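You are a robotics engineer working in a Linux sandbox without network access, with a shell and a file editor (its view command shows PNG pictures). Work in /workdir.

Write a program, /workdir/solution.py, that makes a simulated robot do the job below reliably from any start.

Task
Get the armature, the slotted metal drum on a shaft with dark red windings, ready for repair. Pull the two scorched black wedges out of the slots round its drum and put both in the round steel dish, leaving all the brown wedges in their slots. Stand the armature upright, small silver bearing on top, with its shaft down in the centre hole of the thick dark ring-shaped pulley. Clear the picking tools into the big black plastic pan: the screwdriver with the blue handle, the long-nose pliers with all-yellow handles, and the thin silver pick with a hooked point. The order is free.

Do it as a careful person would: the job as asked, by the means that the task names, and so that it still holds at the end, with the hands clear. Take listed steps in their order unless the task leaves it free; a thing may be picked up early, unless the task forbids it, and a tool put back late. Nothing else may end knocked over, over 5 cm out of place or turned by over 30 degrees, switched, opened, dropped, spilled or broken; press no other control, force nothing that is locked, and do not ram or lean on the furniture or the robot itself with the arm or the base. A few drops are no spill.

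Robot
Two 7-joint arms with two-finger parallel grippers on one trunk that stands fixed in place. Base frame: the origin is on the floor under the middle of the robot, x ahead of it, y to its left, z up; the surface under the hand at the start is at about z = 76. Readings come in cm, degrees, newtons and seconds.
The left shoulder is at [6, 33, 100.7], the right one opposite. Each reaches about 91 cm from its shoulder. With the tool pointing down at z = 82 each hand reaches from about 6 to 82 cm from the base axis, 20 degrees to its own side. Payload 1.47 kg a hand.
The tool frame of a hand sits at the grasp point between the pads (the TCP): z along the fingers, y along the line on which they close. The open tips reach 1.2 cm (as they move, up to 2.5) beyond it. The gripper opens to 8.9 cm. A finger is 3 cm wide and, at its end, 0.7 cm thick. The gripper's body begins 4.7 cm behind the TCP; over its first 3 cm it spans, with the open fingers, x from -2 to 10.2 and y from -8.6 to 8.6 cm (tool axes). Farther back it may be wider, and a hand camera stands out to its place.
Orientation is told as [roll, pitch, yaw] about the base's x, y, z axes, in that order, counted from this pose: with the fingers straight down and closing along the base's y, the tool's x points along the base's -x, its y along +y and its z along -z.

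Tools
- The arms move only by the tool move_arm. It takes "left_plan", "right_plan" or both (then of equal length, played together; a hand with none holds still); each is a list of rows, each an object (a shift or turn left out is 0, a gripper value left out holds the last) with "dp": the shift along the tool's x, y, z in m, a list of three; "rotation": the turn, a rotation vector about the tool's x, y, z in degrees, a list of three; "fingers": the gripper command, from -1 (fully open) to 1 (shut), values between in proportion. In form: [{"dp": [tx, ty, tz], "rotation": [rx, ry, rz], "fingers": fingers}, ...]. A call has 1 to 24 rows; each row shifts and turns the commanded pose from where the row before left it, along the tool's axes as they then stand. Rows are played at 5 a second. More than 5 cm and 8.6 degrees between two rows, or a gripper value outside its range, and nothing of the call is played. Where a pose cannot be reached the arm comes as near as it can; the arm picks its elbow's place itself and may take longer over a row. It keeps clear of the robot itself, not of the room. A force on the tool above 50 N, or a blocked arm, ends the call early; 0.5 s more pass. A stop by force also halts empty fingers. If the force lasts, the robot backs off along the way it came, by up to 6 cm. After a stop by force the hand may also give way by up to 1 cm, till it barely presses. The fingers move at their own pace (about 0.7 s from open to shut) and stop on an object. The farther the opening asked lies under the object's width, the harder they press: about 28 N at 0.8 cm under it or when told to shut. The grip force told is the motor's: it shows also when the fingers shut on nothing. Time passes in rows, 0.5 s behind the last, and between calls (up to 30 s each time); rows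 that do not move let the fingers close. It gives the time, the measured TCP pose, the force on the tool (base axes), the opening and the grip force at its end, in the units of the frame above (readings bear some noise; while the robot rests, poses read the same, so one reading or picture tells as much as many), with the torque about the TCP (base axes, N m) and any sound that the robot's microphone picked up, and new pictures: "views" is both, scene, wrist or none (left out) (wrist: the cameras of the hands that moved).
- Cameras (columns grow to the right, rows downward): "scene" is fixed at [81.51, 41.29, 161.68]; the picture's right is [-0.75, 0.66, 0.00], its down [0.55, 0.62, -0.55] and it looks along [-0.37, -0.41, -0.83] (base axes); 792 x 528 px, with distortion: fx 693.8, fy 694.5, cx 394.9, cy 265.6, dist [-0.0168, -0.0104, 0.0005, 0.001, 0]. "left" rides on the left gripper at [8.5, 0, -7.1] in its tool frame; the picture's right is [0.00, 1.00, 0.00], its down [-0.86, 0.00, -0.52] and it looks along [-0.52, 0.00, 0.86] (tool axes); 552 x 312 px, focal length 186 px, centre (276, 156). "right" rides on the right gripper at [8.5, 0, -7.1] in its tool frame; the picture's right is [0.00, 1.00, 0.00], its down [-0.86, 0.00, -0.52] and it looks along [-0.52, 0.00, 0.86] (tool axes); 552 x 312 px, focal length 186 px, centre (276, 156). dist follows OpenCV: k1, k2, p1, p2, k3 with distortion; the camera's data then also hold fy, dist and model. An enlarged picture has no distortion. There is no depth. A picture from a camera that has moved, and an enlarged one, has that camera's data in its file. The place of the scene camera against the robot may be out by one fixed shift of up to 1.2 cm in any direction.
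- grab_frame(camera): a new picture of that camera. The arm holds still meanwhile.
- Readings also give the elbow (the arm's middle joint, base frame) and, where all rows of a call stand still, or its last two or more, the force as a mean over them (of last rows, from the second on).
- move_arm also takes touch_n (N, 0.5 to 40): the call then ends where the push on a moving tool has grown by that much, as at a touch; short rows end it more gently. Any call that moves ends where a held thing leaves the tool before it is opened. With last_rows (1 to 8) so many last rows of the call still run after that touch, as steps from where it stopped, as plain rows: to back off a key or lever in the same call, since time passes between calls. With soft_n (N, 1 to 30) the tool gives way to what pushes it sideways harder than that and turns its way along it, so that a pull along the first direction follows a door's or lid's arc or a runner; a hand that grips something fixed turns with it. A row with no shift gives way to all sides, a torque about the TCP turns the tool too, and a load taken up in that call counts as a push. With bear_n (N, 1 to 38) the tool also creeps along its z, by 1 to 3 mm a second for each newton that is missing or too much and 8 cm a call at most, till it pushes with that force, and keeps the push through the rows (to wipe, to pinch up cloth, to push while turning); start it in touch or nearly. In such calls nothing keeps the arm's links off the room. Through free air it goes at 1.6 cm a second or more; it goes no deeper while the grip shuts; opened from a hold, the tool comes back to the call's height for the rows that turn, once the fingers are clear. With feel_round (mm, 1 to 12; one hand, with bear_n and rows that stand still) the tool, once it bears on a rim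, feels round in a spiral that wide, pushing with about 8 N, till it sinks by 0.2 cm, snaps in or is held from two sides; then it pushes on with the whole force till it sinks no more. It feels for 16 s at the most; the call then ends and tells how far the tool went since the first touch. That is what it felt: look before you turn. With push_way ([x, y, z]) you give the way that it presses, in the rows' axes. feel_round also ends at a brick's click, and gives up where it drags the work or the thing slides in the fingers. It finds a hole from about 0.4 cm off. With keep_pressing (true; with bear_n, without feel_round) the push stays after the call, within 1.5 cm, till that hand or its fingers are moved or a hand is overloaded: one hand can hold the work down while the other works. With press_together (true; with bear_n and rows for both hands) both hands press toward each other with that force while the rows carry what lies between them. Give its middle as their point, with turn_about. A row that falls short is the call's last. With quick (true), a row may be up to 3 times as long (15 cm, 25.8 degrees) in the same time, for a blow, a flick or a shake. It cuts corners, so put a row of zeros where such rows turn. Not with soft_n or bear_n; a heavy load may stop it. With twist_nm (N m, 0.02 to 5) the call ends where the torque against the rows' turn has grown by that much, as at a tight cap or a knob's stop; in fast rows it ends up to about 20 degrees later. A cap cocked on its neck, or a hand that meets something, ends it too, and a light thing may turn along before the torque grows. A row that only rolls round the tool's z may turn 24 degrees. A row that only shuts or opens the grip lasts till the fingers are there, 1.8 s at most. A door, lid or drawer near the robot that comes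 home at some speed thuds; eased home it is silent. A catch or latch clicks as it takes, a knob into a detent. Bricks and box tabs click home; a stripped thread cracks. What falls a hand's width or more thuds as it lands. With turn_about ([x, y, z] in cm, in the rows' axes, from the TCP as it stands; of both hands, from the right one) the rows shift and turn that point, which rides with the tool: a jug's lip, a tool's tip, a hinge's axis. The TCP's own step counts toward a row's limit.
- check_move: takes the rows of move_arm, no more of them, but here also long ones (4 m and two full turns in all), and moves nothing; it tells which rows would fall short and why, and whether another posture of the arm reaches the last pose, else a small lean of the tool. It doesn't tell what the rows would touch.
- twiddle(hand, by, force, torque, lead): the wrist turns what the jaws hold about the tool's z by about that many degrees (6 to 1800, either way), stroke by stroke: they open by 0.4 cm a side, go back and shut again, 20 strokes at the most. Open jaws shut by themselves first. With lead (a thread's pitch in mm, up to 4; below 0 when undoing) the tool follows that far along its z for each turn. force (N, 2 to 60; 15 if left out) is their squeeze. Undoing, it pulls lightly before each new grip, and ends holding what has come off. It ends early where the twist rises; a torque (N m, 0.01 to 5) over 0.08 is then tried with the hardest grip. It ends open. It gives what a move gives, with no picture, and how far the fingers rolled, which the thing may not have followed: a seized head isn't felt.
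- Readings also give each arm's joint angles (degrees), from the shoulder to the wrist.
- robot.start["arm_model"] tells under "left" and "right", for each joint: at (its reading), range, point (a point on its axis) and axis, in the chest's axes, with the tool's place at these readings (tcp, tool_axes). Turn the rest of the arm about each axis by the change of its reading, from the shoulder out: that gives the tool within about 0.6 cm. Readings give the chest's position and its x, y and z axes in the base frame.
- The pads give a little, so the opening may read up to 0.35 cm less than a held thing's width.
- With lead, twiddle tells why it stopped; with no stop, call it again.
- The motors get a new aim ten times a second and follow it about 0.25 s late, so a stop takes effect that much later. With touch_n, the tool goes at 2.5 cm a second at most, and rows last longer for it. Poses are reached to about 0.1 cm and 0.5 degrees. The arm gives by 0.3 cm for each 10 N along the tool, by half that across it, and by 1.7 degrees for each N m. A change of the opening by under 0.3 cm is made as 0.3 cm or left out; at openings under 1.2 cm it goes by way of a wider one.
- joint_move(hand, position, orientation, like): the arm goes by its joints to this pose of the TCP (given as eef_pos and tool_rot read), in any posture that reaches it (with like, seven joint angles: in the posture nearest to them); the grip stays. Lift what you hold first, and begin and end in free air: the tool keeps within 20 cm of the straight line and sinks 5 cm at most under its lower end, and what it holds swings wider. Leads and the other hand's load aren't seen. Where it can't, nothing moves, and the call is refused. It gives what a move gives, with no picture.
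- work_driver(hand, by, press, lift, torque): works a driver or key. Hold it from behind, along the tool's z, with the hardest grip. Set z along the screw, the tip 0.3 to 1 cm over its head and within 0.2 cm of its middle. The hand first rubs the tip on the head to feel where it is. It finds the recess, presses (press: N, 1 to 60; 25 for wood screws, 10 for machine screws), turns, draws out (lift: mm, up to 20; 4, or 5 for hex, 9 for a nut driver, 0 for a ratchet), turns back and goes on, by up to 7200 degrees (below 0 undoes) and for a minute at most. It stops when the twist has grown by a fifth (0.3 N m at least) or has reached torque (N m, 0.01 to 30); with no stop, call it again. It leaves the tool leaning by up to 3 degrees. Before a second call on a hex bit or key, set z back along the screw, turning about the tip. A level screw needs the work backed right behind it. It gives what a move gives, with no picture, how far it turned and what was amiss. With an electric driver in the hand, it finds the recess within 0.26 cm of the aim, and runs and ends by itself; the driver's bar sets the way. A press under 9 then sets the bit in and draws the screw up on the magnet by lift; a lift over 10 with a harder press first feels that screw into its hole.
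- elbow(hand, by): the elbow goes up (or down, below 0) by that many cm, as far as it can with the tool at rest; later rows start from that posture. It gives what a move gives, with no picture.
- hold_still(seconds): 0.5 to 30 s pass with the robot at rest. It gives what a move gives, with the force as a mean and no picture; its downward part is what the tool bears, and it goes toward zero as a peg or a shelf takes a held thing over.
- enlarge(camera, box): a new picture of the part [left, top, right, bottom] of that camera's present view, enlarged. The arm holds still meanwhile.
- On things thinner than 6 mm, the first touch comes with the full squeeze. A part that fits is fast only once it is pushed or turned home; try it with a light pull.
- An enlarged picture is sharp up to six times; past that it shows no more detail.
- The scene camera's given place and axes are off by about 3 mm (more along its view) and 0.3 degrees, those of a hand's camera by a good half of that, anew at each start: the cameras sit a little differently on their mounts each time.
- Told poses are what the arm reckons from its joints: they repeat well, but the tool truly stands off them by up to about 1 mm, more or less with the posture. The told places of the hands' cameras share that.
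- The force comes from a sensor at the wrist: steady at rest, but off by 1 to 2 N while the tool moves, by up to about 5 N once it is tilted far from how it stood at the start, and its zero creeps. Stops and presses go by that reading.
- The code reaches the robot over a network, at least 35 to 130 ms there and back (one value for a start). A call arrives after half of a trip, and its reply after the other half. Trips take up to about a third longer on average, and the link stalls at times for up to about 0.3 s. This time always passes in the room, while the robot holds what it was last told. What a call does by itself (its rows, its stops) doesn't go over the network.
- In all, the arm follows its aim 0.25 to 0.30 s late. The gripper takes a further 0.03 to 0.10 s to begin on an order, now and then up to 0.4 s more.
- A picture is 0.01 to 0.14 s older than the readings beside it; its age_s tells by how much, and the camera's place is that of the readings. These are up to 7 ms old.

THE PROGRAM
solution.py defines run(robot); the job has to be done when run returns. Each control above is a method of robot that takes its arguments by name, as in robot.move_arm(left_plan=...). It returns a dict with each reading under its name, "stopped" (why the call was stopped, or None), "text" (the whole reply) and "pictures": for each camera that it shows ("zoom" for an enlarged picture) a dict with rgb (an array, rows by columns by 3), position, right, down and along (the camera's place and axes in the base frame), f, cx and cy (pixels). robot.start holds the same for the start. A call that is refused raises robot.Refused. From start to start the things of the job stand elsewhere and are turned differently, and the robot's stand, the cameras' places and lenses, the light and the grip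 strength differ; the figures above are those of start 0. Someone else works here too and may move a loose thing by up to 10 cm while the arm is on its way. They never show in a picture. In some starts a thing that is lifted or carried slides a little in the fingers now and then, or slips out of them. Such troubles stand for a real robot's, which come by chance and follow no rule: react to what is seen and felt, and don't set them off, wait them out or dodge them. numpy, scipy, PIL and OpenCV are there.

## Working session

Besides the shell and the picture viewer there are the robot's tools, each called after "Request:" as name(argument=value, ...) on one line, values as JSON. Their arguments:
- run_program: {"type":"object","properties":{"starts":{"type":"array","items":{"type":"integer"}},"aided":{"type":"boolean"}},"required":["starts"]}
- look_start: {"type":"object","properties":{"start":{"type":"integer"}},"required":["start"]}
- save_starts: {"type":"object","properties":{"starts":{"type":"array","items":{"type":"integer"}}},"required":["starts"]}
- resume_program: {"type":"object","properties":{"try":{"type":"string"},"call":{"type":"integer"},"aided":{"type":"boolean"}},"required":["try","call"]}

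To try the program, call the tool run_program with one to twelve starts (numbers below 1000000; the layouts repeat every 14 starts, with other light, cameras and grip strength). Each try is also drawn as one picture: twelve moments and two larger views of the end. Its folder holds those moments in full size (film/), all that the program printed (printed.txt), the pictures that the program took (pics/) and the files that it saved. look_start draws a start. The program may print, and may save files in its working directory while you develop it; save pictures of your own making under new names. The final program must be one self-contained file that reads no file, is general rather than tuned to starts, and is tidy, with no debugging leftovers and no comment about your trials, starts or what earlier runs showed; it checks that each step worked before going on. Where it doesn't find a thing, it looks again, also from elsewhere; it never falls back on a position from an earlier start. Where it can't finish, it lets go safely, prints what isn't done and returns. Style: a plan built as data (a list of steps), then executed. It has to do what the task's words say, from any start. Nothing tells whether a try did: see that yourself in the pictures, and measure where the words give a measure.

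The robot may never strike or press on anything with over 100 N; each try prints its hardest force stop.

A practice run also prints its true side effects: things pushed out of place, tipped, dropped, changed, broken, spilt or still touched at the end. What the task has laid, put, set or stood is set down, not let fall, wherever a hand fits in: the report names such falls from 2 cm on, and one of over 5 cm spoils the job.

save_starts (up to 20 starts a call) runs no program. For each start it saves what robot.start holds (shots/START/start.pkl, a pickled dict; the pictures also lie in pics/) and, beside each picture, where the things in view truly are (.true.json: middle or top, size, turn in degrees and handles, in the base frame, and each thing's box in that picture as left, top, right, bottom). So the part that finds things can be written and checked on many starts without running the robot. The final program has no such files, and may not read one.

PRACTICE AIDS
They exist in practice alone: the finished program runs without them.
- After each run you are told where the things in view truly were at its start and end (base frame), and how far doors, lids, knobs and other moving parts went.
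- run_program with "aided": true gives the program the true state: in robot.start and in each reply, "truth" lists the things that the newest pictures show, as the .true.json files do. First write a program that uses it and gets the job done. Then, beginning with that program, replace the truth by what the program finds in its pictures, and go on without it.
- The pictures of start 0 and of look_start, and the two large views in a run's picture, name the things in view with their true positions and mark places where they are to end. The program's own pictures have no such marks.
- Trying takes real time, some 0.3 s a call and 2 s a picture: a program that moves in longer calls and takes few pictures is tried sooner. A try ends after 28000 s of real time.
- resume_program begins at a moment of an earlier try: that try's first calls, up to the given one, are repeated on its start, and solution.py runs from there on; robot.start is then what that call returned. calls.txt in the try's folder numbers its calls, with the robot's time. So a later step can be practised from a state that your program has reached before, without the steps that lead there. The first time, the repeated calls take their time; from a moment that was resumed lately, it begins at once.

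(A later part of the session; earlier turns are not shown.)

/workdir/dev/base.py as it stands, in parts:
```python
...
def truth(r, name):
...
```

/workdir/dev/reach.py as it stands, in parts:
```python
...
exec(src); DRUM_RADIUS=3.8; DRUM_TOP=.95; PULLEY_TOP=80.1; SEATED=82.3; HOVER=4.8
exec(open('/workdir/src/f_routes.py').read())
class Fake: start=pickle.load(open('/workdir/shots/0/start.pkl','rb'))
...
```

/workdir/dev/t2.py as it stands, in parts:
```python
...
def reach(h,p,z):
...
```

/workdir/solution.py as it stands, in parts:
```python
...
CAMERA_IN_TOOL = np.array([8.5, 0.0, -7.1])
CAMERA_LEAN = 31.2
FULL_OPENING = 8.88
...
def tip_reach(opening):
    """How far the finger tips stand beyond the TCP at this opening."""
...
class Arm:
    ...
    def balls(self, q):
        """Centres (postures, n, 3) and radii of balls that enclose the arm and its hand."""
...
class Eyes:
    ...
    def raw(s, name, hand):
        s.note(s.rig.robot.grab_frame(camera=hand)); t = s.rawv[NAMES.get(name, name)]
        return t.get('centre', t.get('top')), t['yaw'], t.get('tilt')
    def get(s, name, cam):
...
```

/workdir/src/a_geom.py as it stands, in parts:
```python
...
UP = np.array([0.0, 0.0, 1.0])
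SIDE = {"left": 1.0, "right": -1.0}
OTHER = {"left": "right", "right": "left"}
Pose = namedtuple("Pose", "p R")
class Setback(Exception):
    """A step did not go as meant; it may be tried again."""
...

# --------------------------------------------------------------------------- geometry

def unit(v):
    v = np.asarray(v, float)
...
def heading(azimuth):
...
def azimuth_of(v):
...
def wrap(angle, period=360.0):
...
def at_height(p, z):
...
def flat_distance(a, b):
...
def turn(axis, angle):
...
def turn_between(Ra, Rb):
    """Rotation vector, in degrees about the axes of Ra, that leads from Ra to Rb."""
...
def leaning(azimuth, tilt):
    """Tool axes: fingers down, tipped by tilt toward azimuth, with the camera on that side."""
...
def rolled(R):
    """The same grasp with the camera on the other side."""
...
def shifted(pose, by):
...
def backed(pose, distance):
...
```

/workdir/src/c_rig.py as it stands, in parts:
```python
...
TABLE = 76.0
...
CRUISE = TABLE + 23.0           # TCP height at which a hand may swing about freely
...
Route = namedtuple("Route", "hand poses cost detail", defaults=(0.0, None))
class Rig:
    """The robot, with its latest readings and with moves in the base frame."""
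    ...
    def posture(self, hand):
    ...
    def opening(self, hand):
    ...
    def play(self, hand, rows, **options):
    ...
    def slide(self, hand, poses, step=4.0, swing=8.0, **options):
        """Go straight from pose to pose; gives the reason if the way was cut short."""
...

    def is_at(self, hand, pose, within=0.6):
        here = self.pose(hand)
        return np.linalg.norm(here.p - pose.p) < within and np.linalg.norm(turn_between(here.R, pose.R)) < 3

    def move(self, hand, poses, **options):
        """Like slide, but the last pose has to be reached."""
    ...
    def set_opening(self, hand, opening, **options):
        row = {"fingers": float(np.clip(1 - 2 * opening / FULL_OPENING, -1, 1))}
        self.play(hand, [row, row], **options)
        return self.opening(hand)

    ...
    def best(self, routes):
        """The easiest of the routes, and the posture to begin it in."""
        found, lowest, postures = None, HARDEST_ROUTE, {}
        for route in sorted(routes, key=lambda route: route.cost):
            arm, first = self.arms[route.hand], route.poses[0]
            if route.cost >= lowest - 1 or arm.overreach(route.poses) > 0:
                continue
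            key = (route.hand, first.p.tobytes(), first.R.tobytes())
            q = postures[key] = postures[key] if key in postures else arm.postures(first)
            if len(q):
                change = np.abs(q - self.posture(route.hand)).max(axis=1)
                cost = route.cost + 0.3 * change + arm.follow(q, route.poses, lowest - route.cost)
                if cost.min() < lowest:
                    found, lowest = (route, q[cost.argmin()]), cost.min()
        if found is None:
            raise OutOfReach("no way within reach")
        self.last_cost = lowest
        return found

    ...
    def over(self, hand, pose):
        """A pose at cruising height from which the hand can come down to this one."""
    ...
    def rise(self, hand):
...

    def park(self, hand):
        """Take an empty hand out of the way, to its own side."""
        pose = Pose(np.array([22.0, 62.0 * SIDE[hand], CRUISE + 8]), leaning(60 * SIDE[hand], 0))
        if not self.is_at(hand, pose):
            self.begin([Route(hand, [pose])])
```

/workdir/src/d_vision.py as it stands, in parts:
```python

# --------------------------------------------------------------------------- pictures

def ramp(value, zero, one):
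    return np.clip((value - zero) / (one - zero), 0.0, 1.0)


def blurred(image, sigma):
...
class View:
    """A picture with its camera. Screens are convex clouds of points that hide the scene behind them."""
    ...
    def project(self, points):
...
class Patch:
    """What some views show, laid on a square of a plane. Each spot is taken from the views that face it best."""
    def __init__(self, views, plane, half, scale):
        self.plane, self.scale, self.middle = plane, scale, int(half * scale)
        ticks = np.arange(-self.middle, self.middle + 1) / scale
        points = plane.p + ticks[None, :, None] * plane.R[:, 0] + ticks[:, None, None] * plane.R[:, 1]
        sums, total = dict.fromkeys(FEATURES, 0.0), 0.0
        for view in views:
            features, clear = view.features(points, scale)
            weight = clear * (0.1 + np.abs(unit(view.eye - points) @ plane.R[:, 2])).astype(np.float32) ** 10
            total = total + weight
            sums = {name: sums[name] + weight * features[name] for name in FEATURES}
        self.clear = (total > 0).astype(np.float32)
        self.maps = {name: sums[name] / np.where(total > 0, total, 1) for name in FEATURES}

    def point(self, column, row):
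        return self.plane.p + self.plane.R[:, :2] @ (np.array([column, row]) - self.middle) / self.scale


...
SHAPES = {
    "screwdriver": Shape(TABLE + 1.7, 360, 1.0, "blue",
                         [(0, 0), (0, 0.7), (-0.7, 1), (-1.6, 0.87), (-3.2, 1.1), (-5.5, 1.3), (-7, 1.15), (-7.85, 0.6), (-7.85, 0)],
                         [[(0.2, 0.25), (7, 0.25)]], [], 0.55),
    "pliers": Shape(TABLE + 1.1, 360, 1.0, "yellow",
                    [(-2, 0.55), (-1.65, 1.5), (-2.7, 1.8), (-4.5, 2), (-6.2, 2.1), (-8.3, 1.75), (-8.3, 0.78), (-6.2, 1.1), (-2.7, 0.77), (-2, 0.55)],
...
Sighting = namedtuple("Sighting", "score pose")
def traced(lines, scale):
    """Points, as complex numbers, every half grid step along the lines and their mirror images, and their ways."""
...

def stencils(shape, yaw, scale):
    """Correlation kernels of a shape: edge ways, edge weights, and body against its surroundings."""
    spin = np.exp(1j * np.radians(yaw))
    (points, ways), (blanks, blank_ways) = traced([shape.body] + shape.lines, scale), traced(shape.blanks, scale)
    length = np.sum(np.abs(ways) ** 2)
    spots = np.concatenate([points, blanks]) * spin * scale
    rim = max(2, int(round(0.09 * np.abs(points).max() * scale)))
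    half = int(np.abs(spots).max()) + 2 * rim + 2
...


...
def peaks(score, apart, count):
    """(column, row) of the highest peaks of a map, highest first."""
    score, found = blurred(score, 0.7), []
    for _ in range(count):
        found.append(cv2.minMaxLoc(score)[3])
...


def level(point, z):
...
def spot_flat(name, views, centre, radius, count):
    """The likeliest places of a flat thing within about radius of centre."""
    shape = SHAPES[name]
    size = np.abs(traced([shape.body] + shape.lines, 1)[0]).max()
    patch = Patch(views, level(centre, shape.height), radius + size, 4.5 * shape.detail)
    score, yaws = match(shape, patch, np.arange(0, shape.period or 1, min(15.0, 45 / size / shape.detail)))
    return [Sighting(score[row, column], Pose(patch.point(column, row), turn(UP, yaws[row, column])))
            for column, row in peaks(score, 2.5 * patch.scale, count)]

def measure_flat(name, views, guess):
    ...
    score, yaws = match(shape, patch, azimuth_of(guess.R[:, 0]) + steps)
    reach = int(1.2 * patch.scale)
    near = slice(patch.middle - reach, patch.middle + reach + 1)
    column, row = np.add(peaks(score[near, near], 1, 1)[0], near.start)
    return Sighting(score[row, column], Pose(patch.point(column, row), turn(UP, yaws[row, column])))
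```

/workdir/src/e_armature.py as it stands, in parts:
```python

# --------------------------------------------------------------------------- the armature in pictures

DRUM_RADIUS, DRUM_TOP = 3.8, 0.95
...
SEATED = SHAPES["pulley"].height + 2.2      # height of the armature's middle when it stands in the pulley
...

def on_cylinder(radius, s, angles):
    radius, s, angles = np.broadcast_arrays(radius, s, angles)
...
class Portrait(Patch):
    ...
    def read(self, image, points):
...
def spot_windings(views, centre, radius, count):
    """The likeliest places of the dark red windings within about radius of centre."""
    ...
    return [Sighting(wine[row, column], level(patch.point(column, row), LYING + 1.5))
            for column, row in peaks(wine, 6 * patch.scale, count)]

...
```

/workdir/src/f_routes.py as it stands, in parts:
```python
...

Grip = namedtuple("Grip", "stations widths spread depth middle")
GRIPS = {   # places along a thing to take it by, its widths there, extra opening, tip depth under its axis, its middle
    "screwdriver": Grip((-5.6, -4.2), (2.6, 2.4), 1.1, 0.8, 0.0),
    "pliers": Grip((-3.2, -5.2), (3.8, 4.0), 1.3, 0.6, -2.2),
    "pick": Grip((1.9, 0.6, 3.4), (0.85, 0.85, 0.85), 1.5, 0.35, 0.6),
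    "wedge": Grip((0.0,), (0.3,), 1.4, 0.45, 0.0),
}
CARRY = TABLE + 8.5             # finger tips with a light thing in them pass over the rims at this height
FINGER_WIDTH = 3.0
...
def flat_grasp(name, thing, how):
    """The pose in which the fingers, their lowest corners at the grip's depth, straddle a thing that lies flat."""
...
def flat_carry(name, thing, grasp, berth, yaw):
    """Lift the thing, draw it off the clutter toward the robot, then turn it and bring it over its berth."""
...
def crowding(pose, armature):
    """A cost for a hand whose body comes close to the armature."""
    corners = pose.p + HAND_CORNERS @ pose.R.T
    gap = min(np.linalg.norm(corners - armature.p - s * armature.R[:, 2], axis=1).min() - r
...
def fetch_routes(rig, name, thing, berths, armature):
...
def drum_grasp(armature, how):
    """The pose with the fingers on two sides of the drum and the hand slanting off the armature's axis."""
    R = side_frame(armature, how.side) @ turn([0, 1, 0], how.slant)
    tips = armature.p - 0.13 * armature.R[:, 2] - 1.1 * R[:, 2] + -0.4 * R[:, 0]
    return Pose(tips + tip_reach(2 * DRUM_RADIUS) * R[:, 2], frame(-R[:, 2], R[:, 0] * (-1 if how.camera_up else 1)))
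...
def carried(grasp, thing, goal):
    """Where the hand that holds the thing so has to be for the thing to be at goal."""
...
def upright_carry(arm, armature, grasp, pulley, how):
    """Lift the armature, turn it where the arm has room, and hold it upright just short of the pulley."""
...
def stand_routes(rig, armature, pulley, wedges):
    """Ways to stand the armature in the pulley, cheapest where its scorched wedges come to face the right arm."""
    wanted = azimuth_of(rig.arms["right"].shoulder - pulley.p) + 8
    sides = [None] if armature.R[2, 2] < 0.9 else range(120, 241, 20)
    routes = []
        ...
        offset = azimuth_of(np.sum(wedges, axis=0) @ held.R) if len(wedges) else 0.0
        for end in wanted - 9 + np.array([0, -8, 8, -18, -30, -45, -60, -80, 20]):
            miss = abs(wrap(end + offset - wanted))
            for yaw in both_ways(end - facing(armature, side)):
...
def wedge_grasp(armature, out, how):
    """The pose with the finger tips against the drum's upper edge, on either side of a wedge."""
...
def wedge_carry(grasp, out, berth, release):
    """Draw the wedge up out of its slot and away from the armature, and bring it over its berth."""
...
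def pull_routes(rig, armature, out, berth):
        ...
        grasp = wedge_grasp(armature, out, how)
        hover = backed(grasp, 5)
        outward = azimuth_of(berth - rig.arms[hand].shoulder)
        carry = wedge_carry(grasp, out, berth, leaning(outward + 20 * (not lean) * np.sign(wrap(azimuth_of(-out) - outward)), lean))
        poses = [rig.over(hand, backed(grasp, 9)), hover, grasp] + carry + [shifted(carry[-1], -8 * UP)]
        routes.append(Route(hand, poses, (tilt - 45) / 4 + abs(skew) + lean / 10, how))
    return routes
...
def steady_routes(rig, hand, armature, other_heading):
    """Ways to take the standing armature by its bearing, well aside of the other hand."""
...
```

View /tmp/a.png

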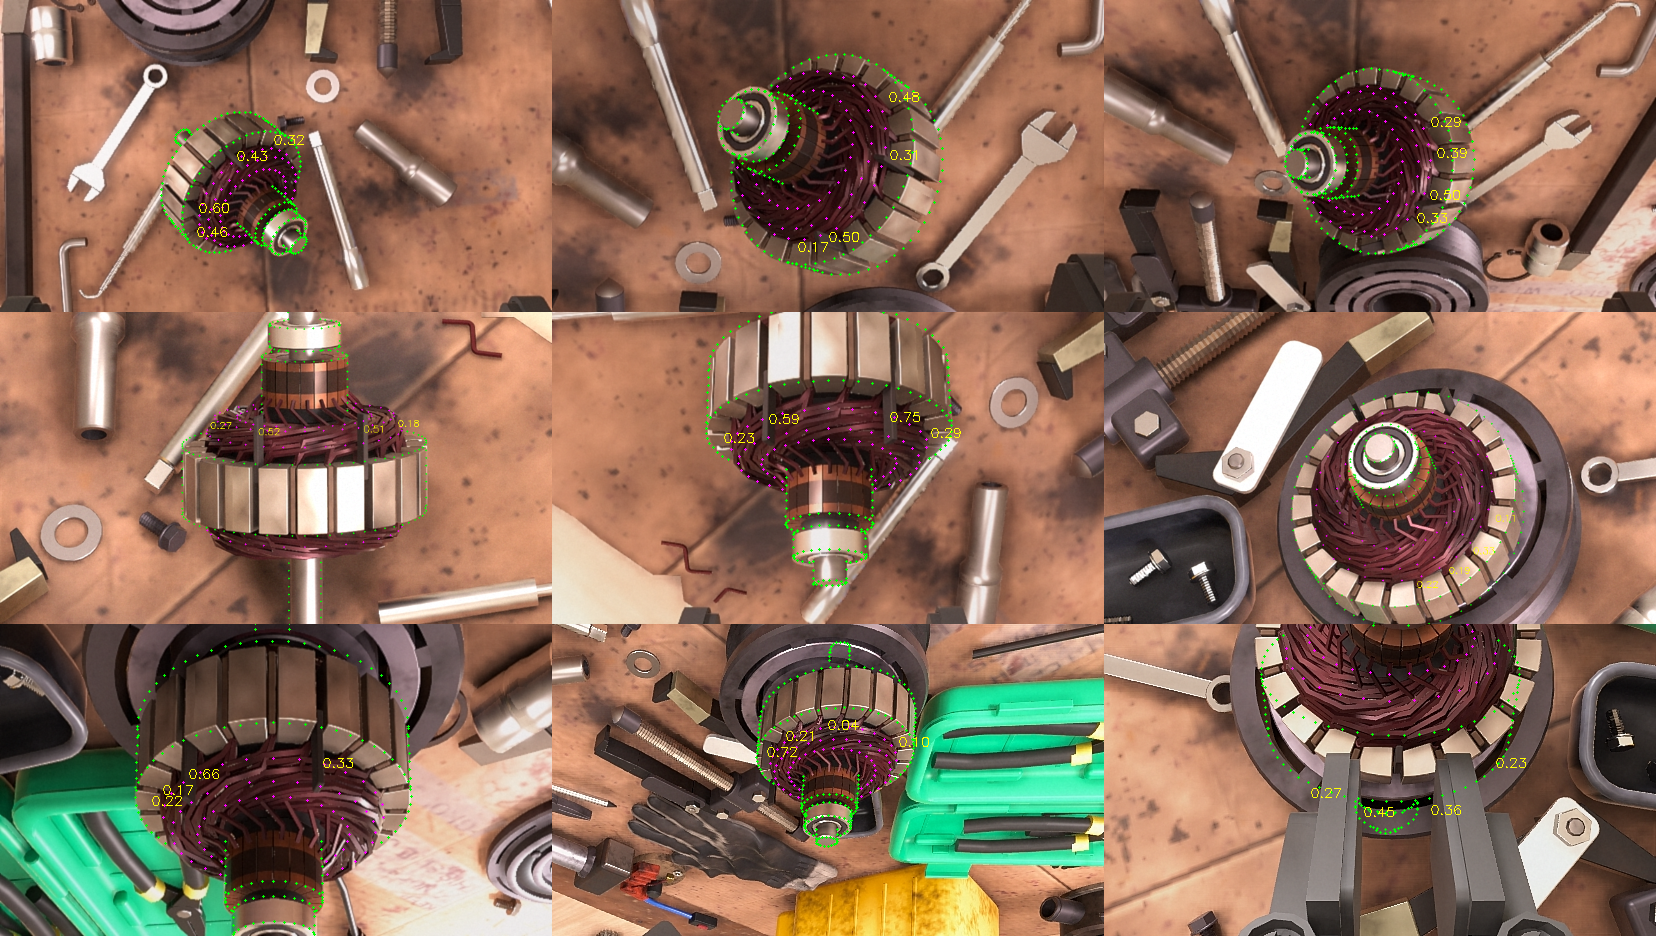

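```bash
cd /workdir && git init -q . 2>/dev/null; printf 'runs\nshots\npics\nstart0\n' > .gitignore; mv src/e_job.py dev/old_job.py; python3 - <<'E'
s=open('src/d_vision.py').read()
s=s.replace('''def stencils(shape, yaw, scale):
    """Correlation kernels of a shape: edge ways, edge weights, and body against its surroundings."""
    spin = np.exp''','''def extent(name):
    return float(np.abs(traced([SHAPES[name].body] + SHAPES[name].lines, 1)[0]).max())


def stencils(shape, yaw, scale):
    """Correlation kernels of a shape: edge ways, edge weights, and body against its surroundings."""
    spin = np.exp''').replace('''    shape = SHAPES[name]
    size = np.abs(traced([shape.body] + shape.lines, 1)[0]).max()
''','''    shape, size = SHAPES[name], extent(name)
''').replace('''    return [Sighting(score[row, column], Pose(patch.point(column, row), turn(UP, yaws[row, column])))
            for column, row in peaks(score, 2.5 * patch.scale, count)]''','''    return [Sighting(score[row, column], Pose(patch.point(column, row), turn(UP, yaws[row, column])))
            for column, row in peaks(patch.within(score, radius), max(1.2, 0.6 * size) * patch.scale, count)]''').replace('''    reach = int(1.2 * patch.scale)
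    near = slice(patch.middle - reach, patch.middle + reach + 1)
    column, row = np.add(peaks(score[near, near], 1, 1)[0], near.start)
''','''    column, row = peaks(patch.within(score, 0.4 + 0.1 * size), 1, 1)[0]
''').replace('''        self.clear = (total > 0).astype(np.float32)
''','''        self.points, self.clear = points, (total > 0).astype(np.float32)
''').replace('''    def point(self, column, row):
        return self.plane.p + self.plane.R[:, :2] @ (np.array([column, row]) - self.middle) / self.scale
''','''    def within(self, score, radius):
        """The smoothed map of scores, struck out beyond radius from the middle and off the bench."""
        x, y, _ = np.moveaxis(self.points, -1, 0)
        near = np.linalg.norm(self.points - self.plane.p, axis=-1) <= radius
        return np.where(near & (x > BENCH[0]) & (x < BENCH[1]) & (np.abs(y) < BENCH[2]), blurred(score, 0.7), -1.0)
''').replace('patch.point(column, row)','patch.points[row, column]').replace('''    score, found = blurred(score, 0.7), []
''','''    score, found = score.copy(), []
''').replace('''def ramp(''','''BENCH = (16.0, 95.0, 60.0)      # the part of it that the arms can work on: nearest x, farthest x, half width


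def ramp(''')
open('src/d_vision.py','w').write(s)
s=open('src/e_armature.py').read()
s=s.replace('patch.point(column, row)','patch.points[row, column]').replace('peaks(wine, 6 * patch.scale, count)','peaks(patch.within(wine, radius), 6 * patch.scale, count)')
open('src/e_armature.py','w').write(s)
s=open('src/f_routes.py').read()
s=s.replace('''CARRY = TABLE''','''HOVER = 4.8                     # the armature is carried so far above its seat
WEDGES_FACE = -135.0            # the azimuth from which one hand reaches both wedges while the other steadies
CARRY = TABLE''').replace('''    """Ways to stand the armature in the pulley, cheapest where its scorched wedges come to face the right arm."""
    wanted = azimuth_of(rig.arms["right"].shoulder - pulley.p) + 8
''','''    """Ways to stand the armature in the pulley, cheapest where its scorched wedges come to face the hands."""
''').replace('for end in wanted - 9 +','for end in WEDGES_FACE - 9 +').replace('end + offset - wanted','end + offset - WEDGES_FACE').replace('+ -0.4 *','- 0.4 *').replace('''        poses = [rig.over(hand, backed(grasp, 9)), hover, grasp] + carry + [shifted(carry[-1], -8 * UP)]
        routes.append(Route(hand, poses, (tilt - 45) / 4 + abs(skew) + lean / 10, how))''','''        viewpoint = shifted(grasp, 11 * out + 4 * UP)
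        poses = [rig.over(hand, viewpoint), viewpoint, hover, grasp] + carry + [shifted(carry[-1], -8 * UP)]
        routes.append(Route(hand, poses, (tilt - 45) / 4 + abs(skew) + lean / 10 + 8 * (hand == "left"), how))''').replace('hover = backed(grasp, 5)\n        outward','hover = backed(grasp, 2)\n        outward')
open('src/f_routes.py','w').write(s)
E
cat > src/g_eyes.py <<'E'

# --------------------------------------------------------------------------- looking

BALL = unit([np.roll((0, a, b), k) for a in (-1, 1) for b in (-1.62, 1.62) for k in range(3)])
MIDDLE_OF_BENCH = np.array([52.0, 0.0, TABLE])
SURVEYS = [[(34, 26), (64, 20)], [(44, 38), (58, 6), (30, 8)]]     # places to look down from, on each hand's side
SURE_OF_ARMATURE, SURE_OF_WEDGE = 0.38, 0.4


def finger_screens(pose, opening):
    inner, tip = opening / 2 - 0.1, tip_reach(opening) + 0.1
    outline = [(inner, tip), (inner + 1, tip), (inner, tip - 4), (inner + 3.6, tip - 4), (inner + 4.2, -4.7), (inner, -4.7)]
    clouds = [[(x, s * y, z) for x in (-1.7, 1.7) for y, z in outline] for s in (-1, 1)]
    clouds.append([(x, y, -4.7) for x in (-2, 2.4) for y in (-9, 9)])
    return [pose.p + np.array(cloud) @ pose.R.T for cloud in clouds]


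def looking_down(eye, azimuth, tilt=0.0):
    """The pose of a hand whose camera is at eye and looks down, tipped by tilt toward azimuth."""
    R = leaning(azimuth, CAMERA_LEAN + tilt)
    return Pose(eye - R @ CAMERA_IN_TOOL, R)


class Eyes:
    """Finds things with the cameras and remembers where each was seen last."""

    def __init__(self, rig):
        self.rig, self.known, self.overview = rig, {}, []
        self.first = dict(rig.robot.start["pictures"])
        self.first_poses = {hand: rig.pose(hand) for hand in SIDE}

    # ----- pictures

    def screens(self, camera):
        clouds = []
        for hand, arm in self.rig.arms.items():
            clouds += finger_screens(self.rig.pose(hand), self.rig.opening(hand))
            if hand != camera:
                centres, radii = arm.balls(self.rig.posture(hand))
                clouds += [centre + 0.85 * radius * BALL for centre, radius in zip(centres[0, :-1], radii)]
        return clouds

    def frame(self, camera):
        return View(self.rig.call("grab_frame", camera=camera)["pictures"][camera], self.screens(camera))

    def zoom(self, camera, centre, radius):
        """A picture enlarged so far that it just holds a ball of this radius."""
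        lens, size = View(self.first[camera]), np.array(self.first[camera]["rgb"].shape[1::-1])
        point = centre if camera == "scene" else carried(Pose(centre, np.eye(3)), self.rig.pose(camera), self.first_poses[camera]).p
        corners = np.clip(lens.project(point + radius * 1.15 * BALL), 0, size)
        part = np.clip(np.max(np.ptp(corners, axis=0) / size), 1 / 6, 1)
        if part > 0.9:
            return self.frame(camera)
        corner = np.clip((corners.min(axis=0) + corners.max(axis=0) - part * size) / 2, 0, size - part * size)
        reply = self.rig.call("enlarge", camera=camera, box=np.concatenate([corner, corner + part * size]).round(1).tolist())
        return View(reply["pictures"]["zoom"], self.screens(camera))

    def bring_camera(self, routes):
        """Begin the best of the routes, with the other hand out of the way; gives the hand."""
        route, _ = self.rig.best(routes)
        self.rig.make_room(route)
        self.rig.begin([route])
        self.rig.set_opening(route.hand, FULL_OPENING)
        return route.hand

    def look_down_on(self, point):
        routes = []
        for hand, aside, short in itertools.product(SIDE, (0, -25, 25), (4, 10, 18)):
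            azimuth = azimuth_of(point - self.rig.arms[hand].shoulder) + aside
            eye = at_height(point, CRUISE + 11) - short * heading(azimuth)
            pose = looking_down(eye, azimuth, short - 4)
            if aside == 0 and short == 4 and self.rig.is_at(hand, pose, within=5, turned=12):
                return hand
            routes.append(Route(hand, [pose], short + abs(aside) / 8 + flat_distance(self.rig.pose(hand).p, point) / 15))
        return self.bring_camera(routes)

    def survey(self, round_):
        """Picture the whole bench from above; the second round does it from other places and with the scene camera."""
        self.overview = []
        for hand in SIDE:
            self.rig.park(hand)
        if round_:
            self.overview.append(self.frame("scene"))
        for hand, side in SIDE.items():
            for x, y in SURVEYS[round_]:
                poses = [looking_down(np.array([x, side * y, CRUISE + 13]), side * aside) for aside in (0, -25, 25)]
                self.bring_camera([Route(hand, [pose], 2 * k) for k, pose in enumerate(poses)])
                self.overview.append(self.frame(hand))

    # ----- things

    @staticmethod
    def candidates(name, views, centre, radius, count):
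        if name == "armature":
            return [s.pose for s in spot_windings(views, centre, radius, count) if s.score > 0.08]
        return [s.pose for s in spot_flat(name, views, centre, radius, count) if s.score > 0.2]

    def examine(self, name, camera, guess):
        """Take a close look at a place; gives the thing's pose if it is there."""
        if name == "armature":
            view = self.zoom(camera, guess.p, 8.0)
            sighting = pose_armature(view, spot_windings([view], guess.p, 5, 1)[0].pose.p)
            sure = SURE_OF_ARMATURE
        else:
            view = self.zoom(camera, at_height(guess.p, SHAPES[name].height), extent(name) + 2)
            sighting = measure_flat(name, [view], spot_flat(name, [view], guess.p, 3, 1)[0].pose)
            sure = SHAPES[name].sure
        return sighting.pose if sighting.score >= sure else None

    def watch(self, name, camera, guess):
        """Look for a thing at and round a place without moving; gives its pose if it is there."""
        found = self.examine(name, camera, guess)
        if found is None:
            for other in self.candidates(name, [self.frame(camera)], guess.p, 14, 3):
                found = found or self.examine(name, camera, other)
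        if found:
            self.known[name] = found
        return found

    def guesses(self, name):
        """Places to look for a thing: where it was seen last, then the likeliest in ever fresher surveys."""
        if name in self.known:
            yield self.known.pop(name)
        for round_ in ([None] if self.overview else []) + [0, 1]:
            if round_ is not None:
                self.survey(round_)
            yield from self.candidates(name, self.overview, MIDDLE_OF_BENCH, 56, 3)

    def find(self, name):
        """The pose of a thing, from a fresh look at it from above."""
        for guess in self.guesses(name):
            try:
                found = self.watch(name, self.look_down_on(guess.p), guess)
            except OutOfReach:
                continue
            if found:
                return found
        raise Lost(f"the {name} is nowhere to be seen")

    def recall(self, name):
        return self.known[name] if name in self.known else self.find(name)

    def confirm(self, name, hand):
        """The pose of a thing that the hand has come near, or has come to put something in."""
        found = self.watch(name, hand, self.known[name]) or self.watch(name, "scene", self.known[name])
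        if found is None:
            raise Setback(f"the {name} is no longer where it was")
        return found

    def armature_at(self, camera, guess, give):
        """The pose of the armature if it is about at guess, and the view of it."""
        view = self.zoom(camera, guess.p + guess.R[:, 2], 6.5)
        sighting = measure_armature(view, guess, give)
        if sighting.score < SURE_OF_ARMATURE:
            raise Setback("the armature is not where it should be")
        return sighting.pose, view

    def wedges_from(self, camera):
        """The directions from the armature's axis to the scorched wedges on the side that a camera sees."""
        armature, view = self.armature_at(camera, self.known["armature"], 0.3)
        if camera != "scene":
            self.known["armature"] = armature
        directions, signs = wedge_signs(view, armature)
        tops = [k for k in range(3, len(signs) - 3) if signs[k] >= max(SURE_OF_WEDGE, signs[max(0, k - 12):k + 13].max())]
        return [directions[k] for k in sorted(tops, key=lambda k: -signs[k])[:2]]

    def look_across(self, armature, side):
        """Bring a camera to where it sees a side of the armature well, at a slant to its axis."""
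        routes = []
        for hand, aside, slant in itertools.product(SIDE, (0, -15, 15), (50, 62, 42)):
            back = frame(armature.R[:, 2], side) @ turn(UP, aside) @ turn([0, 1, 0], slant)[:, 2]
            eye = armature.p + back * (CRUISE + 9 - armature.p[2]) / max(back[2], 0.55)
            tilt = np.degrees(np.arccos(back[2]))
            azimuth = azimuth_of(-back if tilt > 20 else eye - self.rig.arms[hand].shoulder)
            pose = looking_down(at_height(eye, CRUISE + 11), azimuth, max(0.0, tilt - 25))
            routes.append(Route(hand, [pose], abs(aside) / 5 + abs(slant - 50) / 5))
        return self.bring_camera(routes)

    def wedges(self, wanted):
        """Directions to the scorched wedges that stick out of the armature; looks round it till enough are seen."""
        armature, found = self.known["armature"], []
        sides = [heading(WEDGES_FACE + by) for by in (0, -70, 40)] if stands(armature) else [UP]
        for side in sides + [None]:
            if len(found) >= wanted:
                break
            try:
                seen = self.wedges_from("scene" if side is None else self.look_across(armature, side))
            except Setback:
                continue
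            found += [way for way in seen if all(way @ other < 0.95 for other in found)]
        return found

    def wedges_in_dish(self):
        dish = self.find("dish")
        view = self.zoom(self.look_down_on(dish.p), at_height(dish.p, DISH_FLOOR), 7)
        sightings = [measure_flat("wedge", [view], guess) for guess in self.candidates("wedge", [view], dish.p, 6.8, 4)]
        return sum(s.score >= SHAPES["wedge"].sure for s in sightings)

    def loose_wedge(self, near):
        """The pose of a wedge that has fallen about there."""
        hand = self.look_down_on(near)
        azimuth = azimuth_of(self.rig.pose(hand).R[:, 0])
        tiles = [at_height(near, TABLE) + ahead * heading(azimuth) for ahead in (0, -9, 9)]
        views = [self.zoom(hand, tile, 6.5) for tile in tiles]
        for guess in self.candidates("wedge", views, near, 14, 5):
            if flat_distance(guess.p, self.recall("dish").p) > 7:
                found = self.examine("wedge", hand, guess)
                if found:
                    self.known["wedge"] = found
                    return found
        raise Lost("the fallen wedge is nowhere to be seen")

    def bare_spot(self):
        """A wide empty place on the bench that both hands reach."""
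        between = np.array([40.0, 0.0, TABLE])
        patch = Patch([self.frame(self.look_down_on(between))], level(between, TABLE), 32, 2)
        light = patch.maps["light"]
        bare = (patch.clear == 0) | (np.abs(light - np.percentile(light[patch.clear > 0], 70)) < 0.3)
        room = cv2.distanceTransform(bare.astype(np.uint8), cv2.DIST_L2, 5) / patch.scale
        for name in ("dish", "pan"):
            room = np.minimum(room, np.linalg.norm(patch.points - level(self.recall(name).p, TABLE).p, axis=-1) - extent(name))
        worth = np.minimum(room, 12) - 0.1 * np.linalg.norm(patch.points - between, axis=-1)
        column, row = peaks(patch.within(worth.astype(np.float32), 16), 1, 1)[0]
        return patch.points[row, column]
E
cat > src/h_job.py <<'E'

# --------------------------------------------------------------------------- the work

LANES = {"screwdriver": (0.0, 1.2), "pliers": (1.8, -3.0), "pick": (0.0, 4.4)}     # along and across the pan


def berths(name, holder, occupied=0):
    """The poses in which a thing's middle may be laid in the pan or the dish."""
    if name == "wedge":
        spot = at_height(holder.p, DISH_FLOOR) + [0, 4.4 * occupied - 2.2, 0]
        return [Pose(spot, turn(UP, yaw)) for yaw in range(0, 360, 45)]
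    R = turn(UP, wrap(azimuth_of(holder.R[:, 0]) - 45, 180) + 45)
    along, across = LANES[name]
    return [Pose(at_height(holder.p, TABLE + 0.4) + across * R[:, 1] + along * way[:, 0], way) for way in (R, rolled(R))]


def has_moved(before, after):
    return flat_distance(before.p, after.p) > 2.0


class Job:
    def __init__(self, robot):
        self.rig = Rig(robot)
        self.eyes = Eyes(self.rig)
        self.tried = []             # the ways begun so far; a new try prefers another
        self.load = None            # (hand, the way back to where it can be put down) while a thing is held
        self.pulled = 0             # wedges that are out of their slots
        self.in_dish = 0
        self.fallen = []            # where wedges have left the fingers

    # ----- shared moves

    def begin(self, topic, routes):
        """Bring a hand to the start of the best route, with the other one out of the way."""
        def repeats(route):
            return sum(topic == name and route.hand == hand and route.detail[:-1] == how[:-1] for name, hand, how in self.tried)

        route, _ = self.rig.best([route._replace(cost=route.cost + 3 * repeats(route)) for route in routes])
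        self.tried.append((topic, route.hand, route.detail))
        self.rig.park(OTHER[route.hand])
        return self.rig.begin([route])

    def feel(self, hand, pose, force=3.0, step=0.3):
        """Creep to a pose; gives how far short of it a touch ended the move."""
        self.rig.slide(hand, [pose], step=step, swing=3.0, touch_n=force)
        return float(np.linalg.norm(self.rig.pose(hand).p - pose.p))

    def approach(self, hand, pose):
        if self.feel(hand, pose, 4.0, 1.5) > 1.0:
            raise Setback("the hand met something on its way")

    def clasp(self, hand, width, slack):
        got = self.rig.set_opening(hand, 0)
        if abs(got - width) > slack:
            self.rig.set_opening(hand, got + 1.2)
            raise Setback(f"the fingers closed to {got:.2f} cm, not on something {width} cm wide")
        return got

    def check_hold(self, name, hand, width, stopped):
        if "left the tool" in (stopped or "") or self.rig.opening(hand) < 0.6 * width - 0.03:
            self.load = None
            below = level(self.rig.pose(hand).p, TABLE)
            self.eyes.known[name] = below
            if name == "wedge":
                self.fallen.append(below.p)
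            raise Setback(f"the {name} slipped out of the fingers")

    def carry(self, name, hand, poses, width, step=2.0):
        stopped = self.rig.slide(hand, poses, step=step, swing=6.0)
        self.check_hold(name, hand, width, stopped)
        if stopped or not self.rig.is_at(hand, poses[-1], within=1.0):
            raise Setback(f"the carry fell short: {stopped or 'out of reach'}")

    def lower(self, name, hand, depth, width, force):
        """Take a held thing down till it rests; gives how far it went."""
        start = self.rig.pose(hand)
        stopped = self.rig.slide(hand, [shifted(start, -depth * UP)], step=0.35, touch_n=force)
        self.check_hold(name, hand, width, stopped)
        return start.p[2] - self.rig.pose(hand).p[2]

    def let_go(self, hand, spread):
        self.rig.set_opening(hand, min(FULL_OPENING, self.rig.opening(hand) + spread))
        self.load = None

    def withdraw(self):
        """Put down what is still held, and bring both hands up clear of everything."""
        if self.load:
            hand, way_back = self.load
            self.rig.slide(hand, way_back, step=1.5, swing=6.0, touch_n=8.0)
            self.feel(hand, shifted(self.rig.pose(hand), (TABLE + 1.5 - self.rig.pose(hand).p[2]) * UP), 4.0)
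            self.let_go(hand, 1.3)
        for hand in SIDE:
            here = self.rig.pose(hand)
            if here.p[2] < CRUISE - 1:
                if self.rig.is_gripping(hand):
                    self.let_go(hand, 1.6)
                away = unit(UP - here.R[:, 2]) if here.R[2, 2] < -0.8 else -here.R[:, 2]
                self.rig.slide(hand, [shifted(here, 7 * away)], step=1.5)
                self.rig.rise(hand)

    def aim_at(self, name, hand, holder, berth, width):
        """Follow the dish or the pan, if it is not where it was; gives the berth as it is now."""
        for _ in range(3):
            options = berths(name, self.eyes.confirm(holder, hand), self.in_dish)
            before, berth = berth, max(options, key=lambda option: option.R[:, 0] @ berth.R[:, 0])
            if flat_distance(before.p, berth.p) > 0.3:
                self.carry(name, hand, [carried(self.rig.pose(hand), before, berth)], width)
            if not has_moved(before, berth):
                break
        return berth

    # ----- things that lie flat

    def fetch(self, name, holder):
        """Pick a thing up and lay it in the holder, or half way there if no one hand reaches both."""
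        rig, eyes, grip = self.rig, self.eyes, GRIPS[name]
        thing, places = eyes.known[name], berths(name, eyes.recall(holder), self.in_dish)
        try:
            route = self.begin(name, fetch_routes(rig, name, thing, places, eyes.known.get("armature")))
        except OutOfReach:
            holder, spot = None, eyes.bare_spot()
            places = [Pose(spot, turn(UP, yaw)) for yaw in (0, 180)]
            route = self.begin(name, fetch_routes(rig, name, thing, places, eyes.known.get("armature")))
        hand, how = route.hand, route.detail
        berth = max(places, key=lambda place: place.R[:, 0] @ turn(UP, how.yaw) @ thing.R[:, 0])

        self.approach(hand, route.poses[1])
        seen = eyes.confirm(name, hand)
        swivel = wrap(azimuth_of(seen.R[:, 0]) - azimuth_of(thing.R[:, 0]), SHAPES[name].period)
        if has_moved(thing, seen) or abs(swivel) > 15:
            raise Setback(f"the {name} has been moved")
        thing = Pose(seen.p, turn(UP, swivel) @ thing.R)
        grasp = flat_grasp(name, thing, how)
        rig.set_opening(hand, grip.widths[how.station] + grip.spread)
        self.approach(hand, shifted(grasp, 3.5 * UP))
        short = self.feel(hand, grasp)
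        if short > 0.15:
            rig.slide(hand, [shifted(rig.pose(hand), 0.08 * UP)])
        width = self.clasp(hand, grip.widths[how.station], grip.slack)

        self.load = hand, []
        self.carry(name, hand, flat_carry(name, thing, rig.pose(hand), berth, how.yaw - swivel), width)
        if holder:
            berth = self.aim_at(name, hand, holder, berth, width)
        self.lower(name, hand, CARRY + 0.6 - berth.p[2], width, 1.5 if name == "wedge" else 4.0)
        self.let_go(hand, 0.9)
        eyes.known[name] = Pose(berth.p - grip.middle * berth.R[:, 0], berth.R)
        if name == "wedge" and not holder:
            self.fallen.append(berth.p)

    def tool_is_in_pan(self, name):
        tool = self.eyes.find(name)
        pan = self.eyes.recall("pan")
        if flat_distance(tool.p, pan.p) < 25:
            pan = self.eyes.find("pan")
        along, across, _ = (tool.p + GRIPS[name].middle * tool.R[:, 0] - pan.p) @ pan.R
        return abs(along) < 9.5 and abs(across) < 6.8

    def clear_tool(self, name):
        self.fetch(name, "pan")

    # ----- the armature

    def armature_stands(self):
        pulley, armature = self.eyes.recall("pulley"), self.eyes.find("armature")
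        return stands(armature) and flat_distance(armature.p, pulley.p) < 1.7

    def stand_armature(self, wedges=None):
        rig, eyes = self.rig, self.eyes
        wedges = eyes.wedges(2 - self.pulled) if wedges is None else wedges
        armature, pulley = eyes.known["armature"], eyes.known["pulley"]
        route = self.begin("armature", stand_routes(rig, armature, pulley, wedges))
        hand, how = route.hand, route.detail
        rig.set_opening(hand, FULL_OPENING)
        self.approach(hand, route.poses[1])
        seen, _ = eyes.armature_at(hand, armature, 0.3)
        if has_moved(armature, seen):
            raise Setback("the armature has been moved")
        armature, grasp = seen, drum_grasp(seen, how)
        self.approach(hand, backed(grasp, 5.5))
        if self.feel(hand, grasp) > 0.6:
            raise Setback("the fingers met something on the way down")
        width = self.clasp(hand, 2 * DRUM_RADIUS, 0.4)

        way = upright_carry(rig.arms[hand], armature, grasp, pulley, how)
        self.load = hand, [shifted(grasp, 1.0 * UP)]
        self.carry("armature", hand, way, width, step=1.5)
        self.load = hand, way[-2::-1] + [shifted(grasp, 1.0 * UP)]
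        held, _ = eyes.armature_at(hand, carried(armature, grasp, rig.pose(hand)), 1.5)
        pulley = eyes.confirm("pulley", hand)
        held = Pose(held.p, frame(held.R[:, 2], -rig.pose(hand).R[:, 2]))
        above = carried(rig.pose(hand), held, Pose(at_height(pulley.p, SEATED + HOVER), frame(UP, held.R[:, 0])))
        self.carry("armature", hand, [above], width, step=1.5)
        self.load = hand, [above] + way[::-1] + [shifted(grasp, 1.0 * UP)]
        if self.lower("armature", hand, HOVER + 1.5, width, 4.0) < HOVER - 1.5:
            raise Setback("the shaft missed the hole")
        self.let_go(hand, FULL_OPENING)
        eyes.known["armature"] = level(pulley.p, SEATED)

    # ----- the wedges

    def dish_holds(self, count):
        if self.pulled >= count:
            self.in_dish = self.eyes.wedges_in_dish()
        return self.in_dish >= count

    def clear_wedge(self, count):
        """Bring one more wedge to the dish: one that has fallen, else one from its slot."""
        if self.fallen:
            self.eyes.loose_wedge(self.fallen.pop())
            self.fallen.append(self.eyes.known["wedge"].p)
            self.fetch("wedge", "dish")
            return self.fallen.pop(0)
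        if not self.armature_stands():
            return self.stand_armature()
        wedges = self.eyes.wedges(1)
        if not wedges:
            raise Setback("no scorched wedge is to be seen in the drum")
        try:
            self.pull_wedge(max(wedges, key=lambda way: way @ heading(WEDGES_FACE + 20)))
        except OutOfReach:
            self.withdraw()
            self.stand_armature(wedges)

    def steady(self, hand, other_heading):
        """Take the armature by its bearing, if that is within reach."""
        rig = self.rig
        try:
            route = rig.begin(steady_routes(rig, hand, self.eyes.known["armature"], other_heading))
        except OutOfReach:
            return
        rig.set_opening(hand, 4.4)
        self.approach(hand, route.poses[1])
        if self.feel(hand, route.poses[2]) > 0.8:
            raise Setback("the fingers met something on the way to the bearing")
        self.clasp(hand, 2.4, 0.45)

    def pull_wedge(self, out):
        rig, eyes = self.rig, self.eyes
        berth = berths("wedge", eyes.recall("dish"), self.in_dish)[0]
        route = self.begin("pull", pull_routes(rig, eyes.known["armature"], out, berth.p))
        hand, how = route.hand, route.detail
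        self.approach(hand, route.poses[1])
        self.steady(OTHER[hand], azimuth_of(-out))
        seen = [way for way in eyes.wedges_from(hand) if way @ out > 0.96]
        if not seen:
            raise Setback("the wedge is not where it seemed to be")
        out = unit(seen[0] * [1, 1, 0])
        grasp = wedge_grasp(level(eyes.known["armature"].p, SEATED), out, how)
        rig.set_opening(hand, 1.7)
        self.approach(hand, backed(grasp, 1.6))
        self.feel(hand, backed(grasp, -0.8), 1.5, 0.2)
        rig.slide(hand, [backed(rig.pose(hand), 0.14)])
        width = self.clasp(hand, 0.25, 0.19)

        way = wedge_carry(rig.pose(hand), out, berth.p, route.poses[-1].R)
        rig.slide(hand, way[:1], step=0.2)
        if rig.opening(hand) < 0.5 * width:
            raise Setback("the fingers slid off the wedge")
        self.pulled, self.load = self.pulled + 1, (hand, [])
        self.carry("wedge", hand, way[1:], width)
        berth = self.aim_at("wedge", hand, "dish", berth, width)
        self.lower("wedge", hand, CARRY + 1.5 - berth.p[2], width, 1.5)
        self.let_go(hand, 1.4)
E
cat > src/i_plan.py <<'E'

# --------------------------------------------------------------------------- the plan

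Step = namedtuple("Step", "goal check action arguments")
PLAN = [
    Step("the armature stands upright in the pulley", Job.armature_stands, Job.stand_armature, ()),
    Step("one scorched wedge lies in the dish", Job.dish_holds, Job.clear_wedge, (1,)),
    Step("both scorched wedges lie in the dish", Job.dish_holds, Job.clear_wedge, (2,)),
    Step("the pick lies in the pan", Job.tool_is_in_pan, Job.clear_tool, ("pick",)),
    Step("the screwdriver lies in the pan", Job.tool_is_in_pan, Job.clear_tool, ("screwdriver",)),
    Step("the pliers lie in the pan", Job.tool_is_in_pan, Job.clear_tool, ("pliers",)),
]
TRIES = 5


def carry_out(job, step):
    """Act till the step's check holds; gives whether it does."""
    for tries_left in range(TRIES, -1, -1):
        try:
            if step.check(job, *step.arguments):
                return True
            if tries_left:
                step.action(job, *step.arguments)
        except Setback as setback:
            print(f"Setback on the way to '{step.goal}': {setback}.")
        job.withdraw()
    return False


def run(robot):
    job = Job(robot)
    undone = [step for step in PLAN if not carry_out(job, step)]
    for hand in SIDE:
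        job.rig.park(hand)
    print("Not done: " + "; ".join(step.goal for step in undone) + "." if undone else "The job is done.")
E
python3 - <<'E'
s=open('src/a_geom.py').read()
s=s.replace('''

# --------------------------------------------------------------------------- geometry''','''

class Lost(Setback):
    """A thing is not to be found."""


# --------------------------------------------------------------------------- geometry''')
open('src/a_geom.py','w').write(s)
s=open('src/c_rig.py').read()
s=s.replace('''    def is_at(self, hand, pose, within=0.6):''','''    def is_gripping(self, hand):
        return self.now[hand + "_finger_force"] > 5

    def is_at(self, hand, pose, within=0.6, turned=3.0):''').replace('turn_between(here.R, pose.R)) < 3\n','turn_between(here.R, pose.R)) < turned\n').replace('''    def park(self, hand):''','''    def make_room(self, route):
        """Park the other hand, unless it is well away from the route."""
        other = OTHER[route.hand]
        y = [pose.p[1] for pose in route.poses + [self.pose(route.hand)]]
        if min(SIDE[other] * (self.pose(other).p[1] - np.array(y))) < 45:
            self.park(other)

    def park(self, hand):''').replace('''        self.play(hand, [row, row], **options)
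''','''        if abs(self.opening(hand) - opening) > 0.1:
            self.play(hand, [row, row], **options)
''').replace("        self.last_cost = lowest\n","")
open('src/c_rig.py','w').write(s)
s=open('src/e_armature.py').read()
s=s.replace('''def on_cylinder(''','''def stands(armature):
    return armature.R[2, 2] > np.cos(np.radians(14))


def on_cylinder(''')
open('src/e_armature.py','w').write(s)
s=open('src/f_routes.py').read()
s=s.replace('"stations widths spread depth middle"','"stations widths slack spread depth middle"').replace('(2.6, 2.4), 1.1','(2.6, 2.4), 0.45, 1.1').replace('(3.8, 4.0), 1.3','(3.8, 4.0), 0.55, 1.3').replace('(0.85, 0.85, 0.85), 1.5','(0.85, 0.85, 0.85), 0.2, 1.5').replace('(0.3,), 1.4','(0.2,), 0.25, 1.4').replace('its widths there, extra opening,','its widths there, their slack, extra opening,').replace('''    corners = pose.p + HAND''','''    if armature is None:
        return 0.0
    corners = pose.p + HAND''').replace('HOVER = 4.8 ','DISH_FLOOR = TABLE + 1.4\nHOVER = 4.8 ').replace("sides = [None] if armature.R[2, 2] < 0.9 else range(120, 241, 20)","sides = range(120, 241, 20) if stands(armature) else [None]")
open('src/f_routes.py','w').write(s)
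E
cat > dev/probe.py <<'E'

# ===== DEV PROBE (not part of the final program)
import pickle, time as _time, sys as _sys
NAMES = dict(pliers='long nose pliers', pick='hook pick', pan='drain pan', dish='steel parts dish', pulley='pulley bore', wedge='scorched slot wedge')
def LOG(*a): print(*[np.round(x, 2).tolist() if isinstance(x, (float, np.floating, np.ndarray)) else x for x in a], file=open('log.txt', 'a'))
def true_pose(name, t):
    c = np.array(t.get('centre', t.get('top')), float); R = turn(UP, t['yaw'])
    if name in ('armature', 'wedge'): R = R @ turn([0, 1, 0], t['tilt'])
    if name == 'pliers': c = c + R @ [2.23, 0.68, 0.1]
    if name == 'pick': c = c + R @ [-0.35, -0.33, 0]
    return Pose(c, R)
class DEV: n = 0; truth = {}; wedges = []; last = None; rig = None; ctx = ''
_call = Rig.call
def call(self, control, **a):
    DEV.rig = self
    try: r = _call(self, control, **a)
    except Setback as e: LOG('  REFUSED', str(e)[:150]); raise
    if r.get('stopped') and 'touch' not in r['stopped']: LOG('  STOP', r['stopped'][:90])
    if control in ('grab_frame', 'enlarge'):
        DEV.last = r
        tr = r.get('truth', [])
        for t in tr:
            if 'yaw' in t and t['name'] not in ('slot wedge', 'scorched slot wedge', 'wire scrap', 'screw'):
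                o = DEV.truth.get(t['name']); c = t.get('centre', t.get('top'))
                if o and np.linalg.norm(np.subtract(o.get('centre', o.get('top')), c)) > 0.6: LOG('   ~', t['name'], o.get('centre', o.get('top')), o['yaw'], '->', c, t['yaw'], t.get('tilt'))
                DEV.truth[t['name']] = t
        DEV.wedges = [t for t in tr if t['name'] == 'scorched slot wedge']
    return r
Rig.call = call
_vinit = View.__init__
def vinit(self, picture, screens=()):
    _vinit(self, picture, screens)
    if len(screens):
        DEV.n += 1; self.id = DEV.n
        f = _sys._getframe(2); names = []
        while f and len(names) < 5: names.append(f.f_code.co_name + ':' + str(f.f_locals.get('name', '')) ); f = f.f_back
        pic = dict(picture); pic['rgb'] = cv2.imencode('.png', picture['rgb'][..., ::-1])[1]
        pickle.dump(dict(pic=pic, screens=screens, truth=dict(DEV.truth), seen=[t['name'] for t in DEV.last.get('truth', [])], wedges=DEV.wedges, ctx=names, poses={h: tuple(DEV.rig.pose(h)) for h in SIDE}, open={h: DEV.rig.opening(h) for h in SIDE}), open('v%03d.pkl' % DEV.n, 'wb'))
View.__init__ = vinit
def err(name, pose):
    t = DEV.truth.get(NAMES.get(name, name))
    if name == 'wedge': t = min(DEV.wedges, key=lambda t: flat_distance(t['centre'], pose.p), default=None)
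    if not t: return ['at', pose.p]
    tp = true_pose(name, t)
    if name == 'armature': return ['err', pose.p - tp.p, round(float(np.degrees(np.arccos(min(1, pose.R[:, 2] @ tp.R[:, 2])))), 1)]
    return ['err', (pose.p - tp.p)[:2], round(float(wrap(azimuth_of(pose.R[:, 0]) - t['yaw'] if name != 'wedge' else azimuth_of(pose.R[:, 0]) - azimuth_of(tp.R[:, 2]), SHAPES[name].period or 1e-3)))]
def logged(fn, fmt):
    def g(*a, **k):
        r = fn(*a, **k); x = fmt(r, *a, **k)
        if x: LOG(*x)
        return r
    return g
measure_flat = logged(measure_flat, lambda r, name, v, g: ['  v%d' % DEV.n, name, float(r.score), *err(name, r.pose)])
pose_armature = logged(pose_armature, lambda r, *a: ['  v%d' % DEV.n, 'armature', float(r.score), *err('armature', r.pose)])
measure_armature = logged(measure_armature, lambda r, *a: _sys._getframe(2).f_code.co_name == 'armature_at' and ['  v%d' % DEV.n, 'armature_at', float(r.score), *err('armature', r.pose)])
def _ws(r, view, arm):
    d, sg = r; pk = sorted([i for i in range(len(sg)) if sg[i] == sg[max(0, i - 12):i + 13].max()], key=lambda i: -sg[i])[:4]
    R = frame(arm.R[:, 2], view.eye - arm.p); t = DEV.truth.get('armature')
    tw = [round(azimuth_of((np.array(w['centre']) - t['centre']) @ R)) for w in DEV.wedges if t and np.linalg.norm(np.array(w['centre']) - t['centre']) < 4.5]
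    return ['  signs', [(round(azimuth_of(d[i] @ R)), round(float(sg[i]), 2)) for i in pk], 'true', tw]
wedge_signs = logged(wedge_signs, _ws)
Job.begin = logged(Job.begin, lambda r, self, topic, routes: ['ROUTE', topic, r.hand, tuple(r.detail), 't', round(self.rig.now['time_s'])])
Job.feel = logged(Job.feel, lambda r, self, hand, *a: r > 0.15 and ['  feel', hand, r])
Job.clasp = logged(Job.clasp, lambda r, self, hand, *a: ['  clasp', hand, r])
Job.lower = logged(Job.lower, lambda r, self, name, hand, depth, *a: ['  lower', name, r, 'of', depth])
Eyes.survey = logged(Eyes.survey, lambda r, self, k: ['SURVEY', k])
_print = print
def print(*a, **k):
    if 'file' not in k: LOG('PRINT', *a)
    _print(*a, **k)
E
cat > build.sh <<'E'
#!/bin/sh
# ./build.sh        -> final program;  ./build.sh dev [extra.py] -> with the probe
cd /workdir; cat src/[a-z]_*.py > solution.py
[ "$1" = dev ] && cat dev/probe.py $2 >> solution.py
python3 -c "import ast;ast.parse(open('solution.py').read())" && wc -l solution.py
E
chmod +x build.sh; sed -i 's/    def stand_armature(self, wedges=None):/    def stand_armature(self, wedges=None):/' src/h_job.py; ./build.sh dev; python3 -c "exec(open('/workdir/solution.py').read())"; git add -A >/dev/null; git commit -qm "vision, eyes, job" 
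```

```text
1530 solution.pybash: git: command not found
bash: git: command not found
```

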